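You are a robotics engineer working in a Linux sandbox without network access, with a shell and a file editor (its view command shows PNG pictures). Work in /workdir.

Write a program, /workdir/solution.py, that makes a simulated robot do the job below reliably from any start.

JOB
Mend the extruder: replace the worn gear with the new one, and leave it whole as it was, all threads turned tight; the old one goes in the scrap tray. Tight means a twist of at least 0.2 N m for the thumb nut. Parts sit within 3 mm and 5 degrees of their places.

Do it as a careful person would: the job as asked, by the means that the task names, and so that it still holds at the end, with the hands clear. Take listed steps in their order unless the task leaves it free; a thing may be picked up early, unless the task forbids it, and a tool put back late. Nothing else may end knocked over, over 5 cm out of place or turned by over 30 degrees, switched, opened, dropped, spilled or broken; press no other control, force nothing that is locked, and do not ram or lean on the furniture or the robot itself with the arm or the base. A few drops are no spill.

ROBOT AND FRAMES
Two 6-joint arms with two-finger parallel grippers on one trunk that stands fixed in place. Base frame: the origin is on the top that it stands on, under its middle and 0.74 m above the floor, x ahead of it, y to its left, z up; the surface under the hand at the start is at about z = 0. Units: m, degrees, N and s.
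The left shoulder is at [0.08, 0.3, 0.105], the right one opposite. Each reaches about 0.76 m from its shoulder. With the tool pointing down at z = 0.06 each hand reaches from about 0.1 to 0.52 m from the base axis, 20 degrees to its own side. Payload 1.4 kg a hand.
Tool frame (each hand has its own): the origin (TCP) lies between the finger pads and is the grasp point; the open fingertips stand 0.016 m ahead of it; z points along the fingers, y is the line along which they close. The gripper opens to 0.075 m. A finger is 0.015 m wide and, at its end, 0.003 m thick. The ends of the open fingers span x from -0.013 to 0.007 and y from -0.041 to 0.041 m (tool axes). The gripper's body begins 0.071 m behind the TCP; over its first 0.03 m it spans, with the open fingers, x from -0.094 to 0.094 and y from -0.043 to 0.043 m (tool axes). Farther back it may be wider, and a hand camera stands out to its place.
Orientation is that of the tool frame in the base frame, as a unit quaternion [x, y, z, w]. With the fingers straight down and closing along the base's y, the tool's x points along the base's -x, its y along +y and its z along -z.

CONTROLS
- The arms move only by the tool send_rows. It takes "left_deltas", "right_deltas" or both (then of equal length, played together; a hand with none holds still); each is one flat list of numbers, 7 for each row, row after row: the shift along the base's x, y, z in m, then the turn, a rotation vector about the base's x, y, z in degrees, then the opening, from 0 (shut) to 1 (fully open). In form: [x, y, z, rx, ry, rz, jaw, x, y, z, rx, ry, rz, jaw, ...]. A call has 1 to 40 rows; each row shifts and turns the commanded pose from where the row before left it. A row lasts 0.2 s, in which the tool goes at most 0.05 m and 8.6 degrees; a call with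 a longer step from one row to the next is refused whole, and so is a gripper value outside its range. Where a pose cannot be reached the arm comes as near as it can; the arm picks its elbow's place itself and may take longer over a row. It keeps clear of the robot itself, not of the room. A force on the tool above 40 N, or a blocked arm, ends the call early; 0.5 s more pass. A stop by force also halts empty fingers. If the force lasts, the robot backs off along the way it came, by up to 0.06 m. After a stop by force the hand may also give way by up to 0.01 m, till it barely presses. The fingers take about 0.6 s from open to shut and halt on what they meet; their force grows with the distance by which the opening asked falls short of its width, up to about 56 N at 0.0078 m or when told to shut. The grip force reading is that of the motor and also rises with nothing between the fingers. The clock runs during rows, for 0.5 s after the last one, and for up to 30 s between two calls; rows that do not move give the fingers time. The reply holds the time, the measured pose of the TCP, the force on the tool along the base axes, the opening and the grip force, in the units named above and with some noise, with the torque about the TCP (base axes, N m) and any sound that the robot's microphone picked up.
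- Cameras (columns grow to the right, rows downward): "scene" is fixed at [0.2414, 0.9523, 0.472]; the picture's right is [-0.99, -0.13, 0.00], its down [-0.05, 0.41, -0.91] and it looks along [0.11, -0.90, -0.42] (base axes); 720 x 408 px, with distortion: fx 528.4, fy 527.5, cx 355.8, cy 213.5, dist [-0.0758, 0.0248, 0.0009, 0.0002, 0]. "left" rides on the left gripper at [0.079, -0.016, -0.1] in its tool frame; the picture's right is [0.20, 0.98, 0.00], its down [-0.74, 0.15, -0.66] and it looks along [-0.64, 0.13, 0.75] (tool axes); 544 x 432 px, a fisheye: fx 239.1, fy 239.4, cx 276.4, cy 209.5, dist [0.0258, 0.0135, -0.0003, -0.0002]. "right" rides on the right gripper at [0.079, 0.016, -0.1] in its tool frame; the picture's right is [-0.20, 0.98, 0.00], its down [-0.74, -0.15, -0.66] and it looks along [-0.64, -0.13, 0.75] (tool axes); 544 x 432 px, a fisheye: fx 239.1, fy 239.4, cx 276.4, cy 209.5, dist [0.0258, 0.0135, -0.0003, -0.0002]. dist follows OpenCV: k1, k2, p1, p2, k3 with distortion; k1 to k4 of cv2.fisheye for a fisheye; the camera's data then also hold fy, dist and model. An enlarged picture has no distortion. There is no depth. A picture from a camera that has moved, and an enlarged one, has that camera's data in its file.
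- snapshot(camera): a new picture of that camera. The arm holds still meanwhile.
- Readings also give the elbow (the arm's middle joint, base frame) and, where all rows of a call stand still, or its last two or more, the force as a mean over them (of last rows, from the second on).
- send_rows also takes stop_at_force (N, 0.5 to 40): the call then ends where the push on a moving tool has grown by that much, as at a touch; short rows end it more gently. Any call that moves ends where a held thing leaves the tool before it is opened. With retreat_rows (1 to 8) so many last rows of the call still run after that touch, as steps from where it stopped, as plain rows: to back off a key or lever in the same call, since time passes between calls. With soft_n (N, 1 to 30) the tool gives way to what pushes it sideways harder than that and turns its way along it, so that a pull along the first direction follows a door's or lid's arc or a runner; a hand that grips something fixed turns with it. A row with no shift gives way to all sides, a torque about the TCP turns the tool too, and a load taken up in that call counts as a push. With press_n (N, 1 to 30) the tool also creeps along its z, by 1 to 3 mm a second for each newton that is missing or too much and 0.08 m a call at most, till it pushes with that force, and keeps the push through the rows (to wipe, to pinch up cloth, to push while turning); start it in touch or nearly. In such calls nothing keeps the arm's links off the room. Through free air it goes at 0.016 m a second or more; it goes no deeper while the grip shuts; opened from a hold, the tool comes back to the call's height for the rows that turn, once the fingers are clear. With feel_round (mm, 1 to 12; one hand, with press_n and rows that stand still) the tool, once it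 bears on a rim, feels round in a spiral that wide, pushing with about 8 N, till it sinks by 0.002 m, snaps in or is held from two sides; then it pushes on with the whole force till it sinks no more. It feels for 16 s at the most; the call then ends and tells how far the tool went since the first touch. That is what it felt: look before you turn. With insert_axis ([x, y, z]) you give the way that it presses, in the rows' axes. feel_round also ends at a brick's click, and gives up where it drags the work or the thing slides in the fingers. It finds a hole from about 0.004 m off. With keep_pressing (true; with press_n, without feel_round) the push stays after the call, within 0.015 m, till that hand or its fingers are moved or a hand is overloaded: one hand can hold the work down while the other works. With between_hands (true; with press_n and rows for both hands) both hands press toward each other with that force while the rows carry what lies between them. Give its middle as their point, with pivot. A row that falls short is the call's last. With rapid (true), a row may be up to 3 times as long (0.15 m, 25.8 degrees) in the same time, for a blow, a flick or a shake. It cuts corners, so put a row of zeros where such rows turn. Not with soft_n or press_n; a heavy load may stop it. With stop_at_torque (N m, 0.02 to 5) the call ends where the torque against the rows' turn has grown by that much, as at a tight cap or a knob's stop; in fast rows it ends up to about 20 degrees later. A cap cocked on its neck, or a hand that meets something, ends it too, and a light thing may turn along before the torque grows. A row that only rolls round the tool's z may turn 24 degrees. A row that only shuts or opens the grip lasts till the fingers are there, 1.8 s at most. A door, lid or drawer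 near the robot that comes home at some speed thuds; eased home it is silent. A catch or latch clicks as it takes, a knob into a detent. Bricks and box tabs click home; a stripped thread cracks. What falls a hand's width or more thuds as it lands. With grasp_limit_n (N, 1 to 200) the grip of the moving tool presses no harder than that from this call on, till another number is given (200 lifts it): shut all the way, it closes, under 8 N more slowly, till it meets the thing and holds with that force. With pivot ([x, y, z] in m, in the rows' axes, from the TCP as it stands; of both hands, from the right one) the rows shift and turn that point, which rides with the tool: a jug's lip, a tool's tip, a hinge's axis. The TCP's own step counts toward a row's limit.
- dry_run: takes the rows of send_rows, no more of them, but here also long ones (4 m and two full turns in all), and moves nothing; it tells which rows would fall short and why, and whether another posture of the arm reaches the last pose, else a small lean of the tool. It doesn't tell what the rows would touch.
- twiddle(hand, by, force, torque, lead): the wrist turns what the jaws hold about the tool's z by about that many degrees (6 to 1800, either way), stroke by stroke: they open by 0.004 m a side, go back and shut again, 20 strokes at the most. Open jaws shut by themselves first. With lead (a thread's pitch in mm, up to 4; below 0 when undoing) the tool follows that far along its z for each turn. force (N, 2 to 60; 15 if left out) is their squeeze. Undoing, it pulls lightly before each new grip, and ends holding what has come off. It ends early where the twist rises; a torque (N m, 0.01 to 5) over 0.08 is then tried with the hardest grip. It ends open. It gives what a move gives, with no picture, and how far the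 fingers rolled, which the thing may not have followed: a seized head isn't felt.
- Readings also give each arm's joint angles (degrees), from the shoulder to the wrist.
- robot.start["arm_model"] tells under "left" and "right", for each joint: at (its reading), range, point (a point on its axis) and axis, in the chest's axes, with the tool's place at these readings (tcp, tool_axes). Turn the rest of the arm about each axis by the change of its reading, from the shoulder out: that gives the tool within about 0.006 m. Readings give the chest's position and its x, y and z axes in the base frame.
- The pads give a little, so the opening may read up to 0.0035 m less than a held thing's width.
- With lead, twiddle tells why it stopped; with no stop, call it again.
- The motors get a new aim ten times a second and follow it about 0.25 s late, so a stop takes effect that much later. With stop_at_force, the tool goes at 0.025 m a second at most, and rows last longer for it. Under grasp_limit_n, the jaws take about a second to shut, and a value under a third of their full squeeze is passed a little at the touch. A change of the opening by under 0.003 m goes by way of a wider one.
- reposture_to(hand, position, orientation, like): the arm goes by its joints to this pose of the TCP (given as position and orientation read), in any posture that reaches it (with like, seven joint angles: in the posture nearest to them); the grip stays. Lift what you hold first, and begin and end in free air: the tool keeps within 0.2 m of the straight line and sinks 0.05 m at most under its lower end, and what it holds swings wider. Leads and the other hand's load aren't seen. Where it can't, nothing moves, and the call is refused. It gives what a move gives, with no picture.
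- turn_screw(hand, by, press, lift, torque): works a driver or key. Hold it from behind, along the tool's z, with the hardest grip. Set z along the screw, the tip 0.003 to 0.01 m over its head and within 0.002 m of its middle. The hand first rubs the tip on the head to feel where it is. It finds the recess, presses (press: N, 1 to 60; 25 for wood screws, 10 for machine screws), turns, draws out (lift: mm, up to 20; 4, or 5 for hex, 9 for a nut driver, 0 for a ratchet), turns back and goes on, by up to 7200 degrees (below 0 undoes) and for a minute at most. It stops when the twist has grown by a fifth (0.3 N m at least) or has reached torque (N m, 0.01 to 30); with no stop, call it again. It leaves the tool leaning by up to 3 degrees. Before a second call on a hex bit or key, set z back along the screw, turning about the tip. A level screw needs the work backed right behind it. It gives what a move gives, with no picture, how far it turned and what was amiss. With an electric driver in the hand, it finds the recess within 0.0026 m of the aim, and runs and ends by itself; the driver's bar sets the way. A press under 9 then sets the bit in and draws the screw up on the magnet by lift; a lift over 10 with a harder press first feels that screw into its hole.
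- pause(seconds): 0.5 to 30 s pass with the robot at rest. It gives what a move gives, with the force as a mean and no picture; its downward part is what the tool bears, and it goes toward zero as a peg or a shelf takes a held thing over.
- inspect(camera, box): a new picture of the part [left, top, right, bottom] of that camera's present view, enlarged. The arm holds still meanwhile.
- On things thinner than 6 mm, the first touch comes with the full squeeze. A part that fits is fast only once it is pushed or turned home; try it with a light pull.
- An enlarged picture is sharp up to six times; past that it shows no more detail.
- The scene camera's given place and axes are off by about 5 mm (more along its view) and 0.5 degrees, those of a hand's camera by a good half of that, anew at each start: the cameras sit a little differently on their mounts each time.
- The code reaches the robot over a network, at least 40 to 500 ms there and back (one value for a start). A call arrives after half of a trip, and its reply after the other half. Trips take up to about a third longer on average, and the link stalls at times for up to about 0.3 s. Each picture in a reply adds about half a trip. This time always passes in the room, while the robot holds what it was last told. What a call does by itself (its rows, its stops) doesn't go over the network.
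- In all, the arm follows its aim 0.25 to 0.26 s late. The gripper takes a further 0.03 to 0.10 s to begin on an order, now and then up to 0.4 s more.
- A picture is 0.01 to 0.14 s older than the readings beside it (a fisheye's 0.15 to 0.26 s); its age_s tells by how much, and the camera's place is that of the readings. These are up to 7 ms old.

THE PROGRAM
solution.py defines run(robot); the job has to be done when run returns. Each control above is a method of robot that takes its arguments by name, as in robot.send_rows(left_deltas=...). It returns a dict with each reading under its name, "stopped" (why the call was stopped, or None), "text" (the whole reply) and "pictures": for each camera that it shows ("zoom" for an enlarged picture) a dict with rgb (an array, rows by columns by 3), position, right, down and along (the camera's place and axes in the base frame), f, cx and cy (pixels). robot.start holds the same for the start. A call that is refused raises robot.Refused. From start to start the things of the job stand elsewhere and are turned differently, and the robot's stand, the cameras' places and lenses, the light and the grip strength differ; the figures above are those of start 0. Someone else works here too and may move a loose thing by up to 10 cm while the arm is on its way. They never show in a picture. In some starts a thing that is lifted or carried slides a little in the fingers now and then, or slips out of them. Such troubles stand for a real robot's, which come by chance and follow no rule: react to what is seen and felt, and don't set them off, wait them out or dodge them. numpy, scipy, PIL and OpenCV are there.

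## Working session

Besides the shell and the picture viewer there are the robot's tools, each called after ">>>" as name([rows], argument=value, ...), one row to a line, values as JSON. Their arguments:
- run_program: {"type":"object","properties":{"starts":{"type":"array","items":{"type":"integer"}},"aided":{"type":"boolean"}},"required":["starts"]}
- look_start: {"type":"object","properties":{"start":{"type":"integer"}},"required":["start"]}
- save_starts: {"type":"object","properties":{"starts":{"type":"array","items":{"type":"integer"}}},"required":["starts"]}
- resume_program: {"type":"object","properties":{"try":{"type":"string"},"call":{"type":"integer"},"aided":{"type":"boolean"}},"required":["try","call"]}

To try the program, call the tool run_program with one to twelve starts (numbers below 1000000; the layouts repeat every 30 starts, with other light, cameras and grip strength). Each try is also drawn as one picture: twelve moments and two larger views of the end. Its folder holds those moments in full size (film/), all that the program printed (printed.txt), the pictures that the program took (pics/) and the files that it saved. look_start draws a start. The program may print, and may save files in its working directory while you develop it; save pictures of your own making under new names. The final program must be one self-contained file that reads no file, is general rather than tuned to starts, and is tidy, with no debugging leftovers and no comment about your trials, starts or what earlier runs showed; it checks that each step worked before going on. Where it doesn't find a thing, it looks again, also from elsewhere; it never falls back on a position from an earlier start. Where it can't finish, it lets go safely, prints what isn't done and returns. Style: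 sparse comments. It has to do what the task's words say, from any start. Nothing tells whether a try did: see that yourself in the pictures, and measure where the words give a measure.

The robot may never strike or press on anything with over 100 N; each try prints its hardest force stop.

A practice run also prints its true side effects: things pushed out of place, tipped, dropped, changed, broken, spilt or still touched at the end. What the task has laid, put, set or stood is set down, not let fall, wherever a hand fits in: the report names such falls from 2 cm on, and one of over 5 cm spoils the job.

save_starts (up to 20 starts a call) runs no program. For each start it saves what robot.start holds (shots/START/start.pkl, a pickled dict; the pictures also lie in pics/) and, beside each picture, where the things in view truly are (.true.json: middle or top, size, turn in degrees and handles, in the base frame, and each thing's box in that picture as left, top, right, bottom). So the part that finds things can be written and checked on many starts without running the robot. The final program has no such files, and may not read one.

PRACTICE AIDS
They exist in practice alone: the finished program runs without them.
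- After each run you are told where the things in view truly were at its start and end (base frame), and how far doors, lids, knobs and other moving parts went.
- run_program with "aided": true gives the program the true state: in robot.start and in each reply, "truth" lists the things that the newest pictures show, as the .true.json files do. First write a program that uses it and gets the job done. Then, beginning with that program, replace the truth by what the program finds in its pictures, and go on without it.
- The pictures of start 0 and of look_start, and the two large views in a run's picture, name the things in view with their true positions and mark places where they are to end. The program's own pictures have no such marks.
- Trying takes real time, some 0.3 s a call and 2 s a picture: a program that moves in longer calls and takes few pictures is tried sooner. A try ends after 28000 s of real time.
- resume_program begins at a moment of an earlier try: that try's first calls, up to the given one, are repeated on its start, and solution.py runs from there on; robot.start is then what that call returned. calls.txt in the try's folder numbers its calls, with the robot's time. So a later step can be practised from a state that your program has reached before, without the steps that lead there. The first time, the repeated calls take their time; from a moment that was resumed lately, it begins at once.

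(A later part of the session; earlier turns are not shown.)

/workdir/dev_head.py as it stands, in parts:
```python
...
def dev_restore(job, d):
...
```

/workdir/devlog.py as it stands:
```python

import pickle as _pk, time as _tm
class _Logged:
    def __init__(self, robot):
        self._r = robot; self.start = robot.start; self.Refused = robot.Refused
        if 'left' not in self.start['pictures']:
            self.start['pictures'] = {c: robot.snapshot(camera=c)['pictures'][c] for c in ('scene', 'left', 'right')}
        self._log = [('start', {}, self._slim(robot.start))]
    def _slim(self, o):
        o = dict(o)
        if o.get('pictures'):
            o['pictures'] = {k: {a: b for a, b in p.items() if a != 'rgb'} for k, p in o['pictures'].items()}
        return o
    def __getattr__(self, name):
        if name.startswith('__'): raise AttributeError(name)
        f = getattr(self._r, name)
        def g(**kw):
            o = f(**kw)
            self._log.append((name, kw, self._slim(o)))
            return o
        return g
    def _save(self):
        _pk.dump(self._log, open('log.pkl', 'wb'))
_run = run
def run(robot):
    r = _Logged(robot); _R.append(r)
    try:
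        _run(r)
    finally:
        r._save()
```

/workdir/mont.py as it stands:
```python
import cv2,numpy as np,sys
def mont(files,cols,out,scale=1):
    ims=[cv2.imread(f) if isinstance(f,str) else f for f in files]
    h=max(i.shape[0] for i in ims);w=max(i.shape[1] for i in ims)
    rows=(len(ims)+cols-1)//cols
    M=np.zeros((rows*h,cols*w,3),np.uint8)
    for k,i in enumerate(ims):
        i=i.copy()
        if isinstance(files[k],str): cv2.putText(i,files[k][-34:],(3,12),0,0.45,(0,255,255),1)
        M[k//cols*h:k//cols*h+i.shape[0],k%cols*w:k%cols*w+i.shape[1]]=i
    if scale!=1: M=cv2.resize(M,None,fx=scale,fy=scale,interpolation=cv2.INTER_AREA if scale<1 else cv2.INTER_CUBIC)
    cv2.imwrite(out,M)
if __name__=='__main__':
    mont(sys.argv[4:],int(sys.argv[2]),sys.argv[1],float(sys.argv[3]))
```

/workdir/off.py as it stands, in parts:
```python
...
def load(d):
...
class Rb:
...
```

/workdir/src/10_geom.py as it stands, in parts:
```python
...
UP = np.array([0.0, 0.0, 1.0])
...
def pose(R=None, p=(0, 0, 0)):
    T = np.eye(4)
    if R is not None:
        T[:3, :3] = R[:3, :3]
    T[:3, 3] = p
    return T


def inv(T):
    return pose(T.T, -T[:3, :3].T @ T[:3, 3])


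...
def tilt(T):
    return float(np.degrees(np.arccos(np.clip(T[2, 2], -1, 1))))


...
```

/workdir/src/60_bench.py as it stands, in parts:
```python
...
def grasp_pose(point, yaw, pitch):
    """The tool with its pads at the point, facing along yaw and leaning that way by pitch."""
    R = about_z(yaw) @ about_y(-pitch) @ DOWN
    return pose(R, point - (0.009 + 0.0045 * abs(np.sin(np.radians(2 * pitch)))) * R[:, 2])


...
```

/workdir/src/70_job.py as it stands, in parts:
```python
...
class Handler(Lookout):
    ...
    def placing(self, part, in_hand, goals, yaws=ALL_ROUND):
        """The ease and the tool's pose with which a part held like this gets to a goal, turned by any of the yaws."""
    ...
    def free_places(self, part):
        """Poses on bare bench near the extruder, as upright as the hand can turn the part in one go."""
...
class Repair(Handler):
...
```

```bash
cd /workdir && head -32 runs/014_start26/dev.txt | grep -v learn | cut -c1-150; echo; grep -v "steer\|lower\|learn" runs/014_start0/dev.txt | grep -B7 -A4 -m1 TROUBLE | cut -c1-170; echo;  grep -v "steer\|lower\|learn" runs/014_start26/dev.txt | grep -B6 -A9 TROUBLE | cut -c1-170; grep "tray\|plan\|side" runs/014_start28/dev.txt | head -12
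```

```text
[1] sighting leaflet [0.55, 0.067, 0.0] 0.26
[2] examine leaflet 0.98 406 tone 0.48 tilt 1 [624.6, -4.5, 0.1]
[3] sighting extruder [0.42, -0.21, 0.0] 0.40
[4] examine extruder 0.87 591 tone 0.30 tilt 0 [424.0, -208.1, -2.7]
[5] way 0 5 0.033 of 0.020
[7] look 0.86 571
[7] way 0 10 0.027 of 0.020
[9] look 0.89 507
[9] way 0 19 0.026 of 0.020
[11] look 0.83 563
[13] sighting scrap tray [0.305, 0.01, 0.0] 0.15
[14] examine scrap tray 0.96 23 tone 0.82 tilt 0 [290.6, -33.0, -0.3]
[14] sighting scrap tray [0.26, 0.07, 0.0] 0.09
[15] examine scrap tray 0.19 12 tone 0.14 tilt 0 [245.5, 11.8, -0.4]
[15] way 0 10 0.031 of 0.020
[17] sighting scrap tray [0.335, -0.05, 0.0] 0.40
[18] examine scrap tray 0.98 87 tone 0.96 tilt 1 [286.8, -27.2, -3.3]
[18]   truth scrap tray est-true [ -3.2   7.8 -18.3] tilt 1.0 0
[19] sighting new gear [0.448, -0.26, 0.0] 0.07
[20] examine new gear 0.27 4 tone 0.29 tilt 1 [452.6, -249.4, 10.7]
[21] sighting new gear [0.296, -0.16, 0.0] 0.75
[22] examine new gear 0.91 149 tone 0.91 tilt 0 [298.0, -159.9, 9.6]
[22]   truth new gear est-true [-0.   3.1 -1.4] tilt 0.3 0
[22] STATE 0
[22] strokes 8 12
[23] way 0 11 0.015 of 0.014
[25] look 0.80 497
[26] steer [-0.30 0.17 1.71 -0.05 -0.36 -0.15] [-3.2 -0.7 -1.6]

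[104] 5.3 0.0257 [ 1.9 -0.9  0.4] [ 0.09 -0.17 -0.06] [0.02 -1.09 -4.05 -0.39 0.24 -0.90]
[105] pull [ -7.3  -0.1 -12.9] 0.0006946725818510746
[109] 6.0 0.0257 [ 2.4 -1.4  1.4] [ 0.06  0.08 -0.04] [0.03 -1.44 -4.74 -0.36 -0.08 -0.59]
[110] pull [ -5.8  -0.4 -16.1] 0.0008053630852614402
[114] 6.6 0.0259 [ 2.7 -1.   0.3] [ 0.07  0.03 -0.05] [0.03 -1.45 -4.49 -0.63 -0.05 -0.38]
[115] pull [ 1.1  0.6 -2. ] 0.004292134996096181
[117] held second thumb nut 0.83 81 [-0.62 0.53 0.47 0.12 1.05 -0.00]
[118] TROUBLE the second thumb nut lies badly in the fingers
[120] held second thumb nut 0.82 80 [0.12 -0.01 -0.21 0.02 -0.02 -0.00]
[121] TROUBLE the second thumb nut lies badly in the fingers
[122] held second thumb nut 0.82 80 [-0.00 -0.00 -0.01 0.01 -0.02 -0.00]
[123] TROUBLE the second thumb nut lies badly in the fingers

[151] STATE 2
[152] plan cover 15 0 4.9 2.1
[153] way 2 18 0.032 of 0.020
[155] look 0.89 350
[158] gripped 0.0428 [0.18 0.68 1.01 -0.00 -0.00 -0.17] [3.  0.3 3.3]
[159] stopped: stopped in row 8 (right hand): the held thing left the tool; the commanded pose is now the measured one
[159] TROUBLE the arm was stopped (stopped in row 8 (right hand): the held thing left the tool; the commanded pose is now the measured one)
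[163] sighting cover [0.41, -0.2, 0.059] 0.25
[164] examine cover 0.90 193 tone 0.90 tilt 0 [424.1, -208.5, 66.4]
[164] way 0 9 0.026 of 0.020
[166] examine cover 0.64 168 tone 0.92 tilt 16 [424.0, -210.3, 64.1]
[166]   truth cover est-true [-0.   2.7 -1.9] tilt 16.0 0
[167] plan cover 8 0 4.02 2.1
[168] way 0 11 0.023 of 0.020
[170] poor look 0.5354523227383863 219
[170] poor look 0.5317073170731708 218
[173] gripped 0.0439 [0.93 0.03 1.36 0.15 -0.20 -0.20] [-1.6 -1.2  0. ]
[175] held cover 0.37 68 [1.66 0.93 0.15 -1.47 -0.95 -0.87]
[175] held cover 1.00 185 [-0.48 1.03 2.32 -14.27 0.68 -0.00]
[175] TROUBLE the cover lies badly in the fingers
[177] held cover 0.98 182 [0.01 0.01 -0.04 0.00 -0.04 -0.01]
[178] way 0 9 0.024 of 0.020
[180] held cover 0.99 184 [0.02 0.03 0.04 0.05 0.08 0.01]
[189] TROUBLE the cover does not come to rest where it should
[191] held cover 0.98 180 [0.09 0.14 -0.06 0.21 -7.77 -2.16]
[192] way 0 1 0.040 of 0.020
[194] held cover 0.98 180 [0.03 -0.00 -0.05 -0.04 -0.03 -0.01]
[205] sighting cover [0.37, -0.4, 0.0] 0.62
[206] examine cover 0.98 221 tone 0.95 tilt 1 [384.8, -406.7, 5.4]
[206] way 0 1 0.037 of 0.020
[208] examine cover 0.98 267 tone 0.95 tilt 1 [384.9, -406.6, 5.0]
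[208]   truth cover est-true [ 0.9  2.4 -0. ] tilt 0.8 0
[210] sighting cover [0.37, -0.4, 0.0] 0.62
[12] sighting scrap tray [0.515, 0.25, 0.0] 0.44
[13] examine scrap tray 0.80 100 tone 0.98 tilt 1 [547.9, 284.7, -12.4]
[13]   truth scrap tray est-true [ 17.9   8.7 -27.4] tilt 1.2 0
[126] plan cover 0 180 5.09 2.1
[147] side 0.8834244080145719 1.0648743132192193
[147] side 0.6429872495446266 0.6907630764621365
[147] plan worn gear False
[148] plan worn gear 0 0 4.63 2.08
[168] plan worn gear False
[169] plan worn gear 0 0 5.14 2.08
[189] plan worn gear False
[190] plan worn gear 0 0 5.14 2.08
```

```bash
cd /workdir && python3 mont.py v/a.jpg 4 0.66 runs/014_start26/f*_16[46]_cover.jpg runs/014_start26/f*_4_extruder.jpg runs/014_start*/f*tray.jpg; cat > t14.py <<'E'
exec(open('off.py').read())
from numpy import array
for n in (0,21):
    r=Rb(n);j=Repair(r);dev_restore(j,eval(open(f'runs/014_start{n}/state_1.txt').read()))
    nut=j.nuts[1];P=j.free_places(nut);print(np.array([T[:3,3] for T in P]).T,j.nuts[0].pose[:3,3],tilt(P[0]))
    ih=inv(grasp_pose(nut.hold*UP,0,0));print(j.placing(nut,ih,P)[0])
E
python3 t14.py; grep "held\|pull" runs/014_start21/dev.txt | head -12
```

```text
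[[ 0.27  0.27  0.29  0.29  0.27  0.25  0.27  0.37  0.23  0.27  0.21  0.23]
 [ 0.28  0.3   0.3   0.26  0.32  0.28  0.34  0.28 -0.    0.36 -0.    0.22]
 [ 0.01  0.01  0.01  0.01  0.01  0.01  0.01  0.01  0.01  0.01  0.01  0.01]] [0.21 0.07 0.01] 0.0
2.0620479833021617
[[ 0.13  0.11  0.15  0.11  0.29  0.27  0.33  0.29  0.27  0.15  0.31  0.31]
 [-0.06 -0.06 -0.06 -0.04 -0.12 -0.14 -0.1  -0.14 -0.12 -0.08 -0.08 -0.14]
 [ 0.01  0.01  0.01  0.01  0.01  0.01  0.01  0.01  0.01  0.01  0.01  0.01]] [ 0.19 -0.12  0.01] 0.0
2.0193737618787733
[45] pull [ -2.   -4.1 -11.4] 0.0009582592218418534
[50] pull [ -1.7  -5.7 -11.3] 0.0010019182305599367
[55] pull [ 0.5  1.3 -3.4] 0.003999348015388024
[57] held first thumb nut 0.86 83 [-0.18 0.11 -0.30 0.19 0.15 -0.00]
[60] held first thumb nut 0.84 81 [0.14 0.01 -0.18 0.09 -0.15 0.00]
[98] pull [ -1.6  -8.5 -10.7] 0.0007501755293633228
[103] pull [ -0.1  -6.9 -13.4] 0.00035309119813348167
[108] pull [-0.7  0.5 -2. ] 0.004363306647086257
[110] held second thumb nut 0.81 77 [-0.79 -0.63 -0.33 0.29 -0.05 0.00]
[113] held second thumb nut 0.83 79 [0.10 -0.04 -0.14 0.10 -0.12 0.00]
[115] held second thumb nut 0.85 81 [-0.01 0.00 0.01 -0.05 0.03 0.00]
[117] held second thumb nut 0.75 71 [-0.00 -0.00 0.00 0.00 -0.01 0.00]
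```

View /workdir/v/a.jpg

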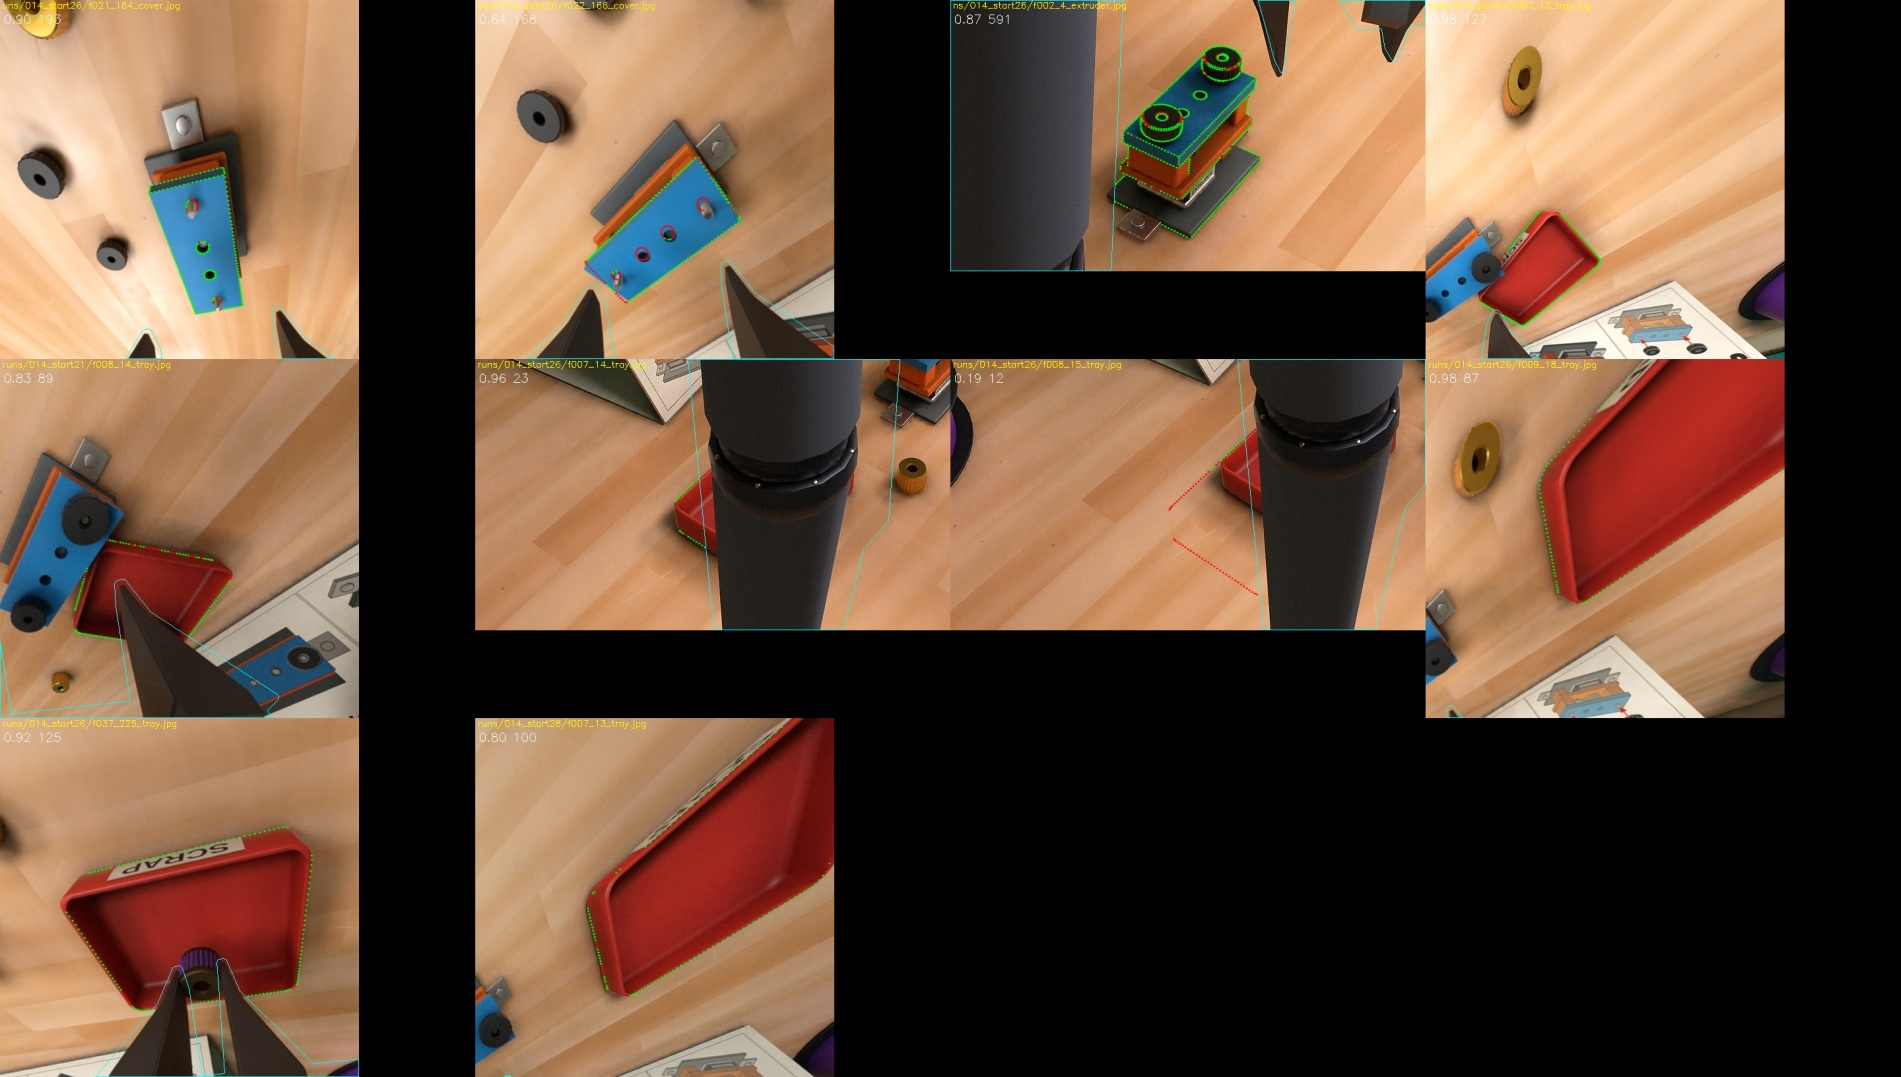

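```bash
cd /workdir && awk '/STATE 0/,/TROUBLE/' runs/014_start0/dev.txt | cut -c1-170 | head -64; grep -m12 -E "^\[[0-9]+\] [0-9]\.[0-9] " runs/012_start0/dev.txt | cut -c1-120 | tail -5
```

```text
[18] STATE 0
[18] strokes 0 18
[19] way 0 8 0.016 of 0.015
[21] look 0.92 452
[21] learn [-0.77 0.78 -0.91 -0.19 0.05 -0.15] -> [-0.08 0.02 -0.03 -0.01 0.04 -0.08] sd [0.26 0.17 0.19 0.15 0.20 0.12]
[22] steer [-0.90 -0.48 0.48 -0.21 -0.10 0.03] [0.  0.1 0.8]
[23] steer [0.01 -0.30 0.74 -0.21 -0.10 0.21] [-0.1 -0.2  2.1]
[25] 0.7 0.0251 [ 3.  -0.6  3.1] [ 0.19  0.22 -0.09] [-0.05 0.66 -0.06 -0.30 0.09 -0.53]
[28] 1.3 0.0254 [-4.7  1.4  0.2] [ 0.01 -0.18 -0.03] [-0.37 -0.56 -0.32 -0.25 0.15 -0.39]
[31] 2.0 0.0254 [ 2.  -0.8  0.2] [ 0.04  0.03 -0.04] [-0.50 -0.37 -0.74 -0.06 0.11 -0.35]
[34] 2.6 0.0254 [ 4.8 -2.2  2. ] [ 0.15  0.24 -0.11] [-0.38 0.13 -0.78 0.20 0.00 -0.52]
[37] 3.3 0.0257 [ 2.3 -1.1  0.8] [ 0.14 -0.31 -0.09] [-0.27 0.20 -0.81 -0.12 0.27 -0.74]
[40] 4.0 0.0257 [ 1.5 -0.6  1.6] [ 0.06 -0.11 -0.05] [-0.08 0.63 -1.14 -0.04 0.17 -0.90]
[43] 4.6 0.0259 [-0.4  0.5 -0.7] [ 0.03  0.03 -0.07] [-0.53 0.01 -0.88 -0.01 0.12 -0.32]
[44] pull [ -3.9   1.1 -13.2] 0.0008313768714171693
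[48] 5.3 0.0259 [2.4 0.6 1.9] [ 0.1   0.07 -0.05] [-0.28 0.66 -1.11 -0.10 0.12 -0.70]
[49] pull [ -4.4   1.1 -12.5] 0.000683398316814271
[53] 6.0 0.0259 [ 3.3 -0.4  2.7] [ 0.11 -0.06 -0.03] [-0.36 0.36 -1.25 -0.13 0.24 -0.67]
[54] pull [ -1.8   0.4 -11.1] 0.0008053702122310519
[58] 6.6 0.0259 [-0.1  1.3 -1.2] [-0.06 -0.03  0.01] [-0.06 -0.28 -1.56 -0.26 0.15 -0.22]
[59] pull [ 0.5 -0.5 -1. ] 0.004428393868548153
[61] held first thumb nut 0.77 79 [-0.61 0.32 -0.51 0.35 0.49 -0.00]
[62] way 2 22 0.010 of 0.008
[65] held first thumb nut 0.88 90 [0.02 0.01 -0.02 0.04 -0.01 -0.00]
[67] lower 5.5 [0.52 -0.25 -1.32 -0.13 0.03 0.05] [-0.1  0.5  2. ]
[68] lower 3.0 [0.46 -0.29 -1.27 -0.12 0.03 -0.06] [-0.3  0.   0.6]
[69] lower 0.5 [0.02 -0.39 0.11 -0.13 0.03 -0.06] [ 2.3 -1.   5.5]
[70] lower -2.0 [-0.01 -0.35 2.16 0.00 0.08 -0.06] [-0.5  1.   9.8]
[74] examine first thumb nut 0.87 136 tone 0.95 tilt 0 [213.4, 74.9, 9.0]
[74] measure [-0.10 0.19 0.85 -0.07 0.25 0.00]
[74]   truth first thumb nut est-true [-7.6 -0.1  1. ] tilt 0.3 0
[74] STATE 1
[74] strokes 0 18
[75] way 2 24 0.016 of 0.015
[77] look 0.92 457
[77] learn [-1.00 0.55 0.24 0.07 -0.01 0.22] -> [-0.13 0.04 0.11 0.02 -0.03 0.13] sd [0.21 0.15 0.23 0.14 0.14 0.12]
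[78] steer [0.17 -0.61 0.01 -0.08 -0.17 0.00] [ 3.2 -0.9  0.5]
[79] steer [-0.06 0.27 -0.31 -0.01 -0.04 -0.16] [ 1.7 -0.1  0.3]
[81] 0.7 0.0257 [ 1.4 -1.4  2.1] [ 0.18 -0.39 -0.09] [0.11 -1.11 -0.71 -0.46 0.01 -1.28]
[84] 1.3 0.0259 [ 1.7 -1.   0.8] [ 0.04 -0.32 -0.08] [0.17 -1.09 -1.36 -0.52 0.20 -1.11]
[87] 2.0 0.0259 [-2.1  0.2 -1.1] [ 0.1   0.11 -0.08] [-0.18 -2.04 -1.90 -0.64 0.09 -0.56]
[90] 2.6 0.0257 [ 1.4 -0.2 -0.3] [-0.06 -0.2   0.  ] [-0.01 -1.41 -2.22 -0.26 0.35 -1.04]
[93] 3.3 0.0257 [ 2.8 -0.1  0.4] [ 0.11  0.03 -0.09] [-0.17 -1.25 -3.16 -0.22 0.10 -0.69]
[96] 4.0 0.0254 [ 0.9 -0.5  0.1] [-0.05 -0.16 -0.05] [-0.04 -1.82 -3.37 -0.34 0.33 -0.84]
[99] 4.6 0.0257 [ 2.1 -0.3  0. ] [ 0.06 -0.08 -0.03] [-0.02 -0.73 -3.97 -0.46 0.19 -0.87]
[100] pull [ -6.2  -1.2 -13.1] 0.000789384593907691
[104] 5.3 0.0257 [ 1.9 -0.9  0.4] [ 0.09 -0.17 -0.06] [0.02 -1.09 -4.05 -0.39 0.24 -0.90]
[105] pull [ -7.3  -0.1 -12.9] 0.0006946725818510746
[109] 6.0 0.0257 [ 2.4 -1.4  1.4] [ 0.06  0.08 -0.04] [0.03 -1.44 -4.74 -0.36 -0.08 -0.59]
[110] pull [ -5.8  -0.4 -16.1] 0.0008053630852614402
[114] 6.6 0.0259 [ 2.7 -1.   0.3] [ 0.07  0.03 -0.05] [0.03 -1.45 -4.49 -0.63 -0.05 -0.38]
[115] pull [ 1.1  0.6 -2. ] 0.004292134996096181
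[117] held second thumb nut 0.83 81 [-0.62 0.53 0.47 0.12 1.05 -0.00]
[118] TROUBLE the second thumb nut lies badly in the fingers
[37] 5.3 0.0259 [ 0.6 -0.3  0.3] [-0.03 -0.16 -0.04] [-0.11 -0.32 -2.02 -0.28 0.20 -0.99]
[42] 6.0 0.0259 [-4.9  3.1 -2.9] [-0.17 -0.42 -0.06] [-0.05 -0.35 -2.06 -0.28 0.23 -0.70]
[47] 6.6 0.0259 [0.8 0.4 0.8] [-0.08  0.02 -0.01] [-0.07 -0.57 -2.54 -0.36 0.12 -0.32]
[67] 0.7 0.0259 [ 1.2 -0.3  1.9] [-0.05 -0.21 -0.01] [0.03 -0.22 -1.10 -0.30 0.28 -1.14]
[70] 1.3 0.0259 [3.9 0.  0.3] [ 0.03  0.06 -0.09] [0.17 0.48 -1.49 -0.31 0.25 -0.65]
```

```bash
cd /workdir && cat > t14.py <<'E'
exec(open('off.py').read())
l=pickle.load(open('runs/014_start0/log.pkl','rb'))
p0=np.array(l[79][2]['left_position']);a=np.zeros(3);b=np.zeros(3);c=np.zeros(3)
for i in range(80,115):
    n,k,o=l[i];d=np.array(k['left_deltas']).reshape(-1,7)[:,:3];a+=d.sum(0);b+=d.round(4).sum(0);c+=d.round(3).sum(0)
    p=np.array(o['left_position'])-p0
    if len(d)>10: print(i,len(d),(p-a)*1000,(p-b)*1000,(p-c)*1000)
print(l[113][2]['text'][:300]);print(np.array(l[114][1]['left_deltas']).reshape(-1,7)[:,2]*1000)
E
python3 t14.py; sed -n 114,115p runs/014_start0/calls.txt | cut -c1-400
```

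```text
81 19 [ 0.28 -1.59 -0.3 ] [ 0.3 -1.5 -0.2] [ 0.4 -0.2 -1.9]
82 20 [ 0.99 -0.69 -0.76] [ 1.  -0.7 -0.3] [ 1.  -0.7 -2.1]
84 19 [ 0.27 -1.58 -0.86] [ 0.4 -1.5 -0.3] [ 0.4 -0.2 -2.8]
85 20 [ 1.18 -0.59 -0.92] [ 1.2 -0.6 -0. ] [ 1.2 -0.6 -2.6]
87 19 [-0.04 -2.38 -1.52] [ 0.1 -2.3 -0.5] [ 0.1 -1.  -3.8]
88 20 [ 0.76 -1.08 -1.88] [ 0.8 -1.1 -0.5] [ 0.8 -1.1 -3.9]
90 19 [-0.05 -1.77 -1.78] [ 0.1 -1.7 -0.3] [ 0.1 -0.4 -4.4]
91 20 [ 0.85 -1.08 -2.54] [ 0.9 -1.1 -0.7] [ 0.9 -1.1 -4.9]
93 19 [-0.17 -1.47 -2.74] [ 0.  -1.4 -0.8] [ 0.  -0.1 -5.7]
94 20 [ 0.44 -0.07 -2.8 ] [ 0.5 -0.1 -0.5] [ 0.5 -0.1 -5.5]
96 19 [ 0.02 -2.27 -2.9 ] [ 0.2 -2.2 -0.5] [ 0.2 -0.9 -6.2]
97 20 [ 0.33 -0.96 -3.56] [ 0.4 -1.  -0.8] [ 0.4 -1.  -6.6]
99 19 [ 0.01 -1.06 -3.56] [ 0.2 -1.  -0.7] [ 0.2  0.3 -7.2]
102 20 [-0.08 -0.16 -3.62] [ 0.  -0.2 -0.4] [ 0.  -0.2 -7. ]
104 19 [ 0.1  -1.46 -3.52] [ 0.3 -1.4 -0.2] [ 0.3 -0.1 -7.5]
107 20 [ 0.6  -0.95 -3.89] [ 0.7 -1.  -0.2] [ 0.7 -1.  -7.6]
109 19 [ 0.08 -1.86 -4.39] [ 0.3 -1.8 -0.6] [ 0.3 -0.5 -8.7]
112 20 [ 1.19 -0.55 -4.75] [ 1.3 -0.6 -0.6] [ 1.3 -0.6 -8.8]
114 19 [-0.03 -1.75 -4.25] [ 0.2 -1.7 -0. ] [ 0.2 -0.4 -8.9]
t: 306.1
left_position: [0.3482, 0.2139, 0.0879]
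left_orientation: [0.929, 0.368, -0.026, -0.023]
left_contact_force: [0.1, -0.5, -0.2]
left_mean force: [0.14, -0.31, 0.32]
left_moment: [-0.12, -0.09, -0.04]
left_grip_width: 0.0259
left_finger_force: 31.4
left_joint angles: [24.2, 6.1, 0.0, 106.4, 7
[ 0.    0.6   0.62  0.61  0.56  0.5   0.42  0.32  0.22  0.12  0.01 -0.1  -0.2  -0.31 -0.4  -0.48 -0.54 -0.57  0.  ]
114 310.8 s send_rows
115 311.9 s send_rows
```

```bash
cd /workdir && wc -l src/*.py && cat build.sh
```

```text
  105 src/10_geom.py
  170 src/20_shapes.py
   96 src/25_parts.py
  243 src/30_vision.py
  206 src/40_arm.py
  305 src/60_bench.py
  437 src/70_job.py
 1562 total
#!/bin/bash
cat src/*.py dev_head.py "$@" devlog.py > solution.py; python3 -m py_compile solution.py; date
```

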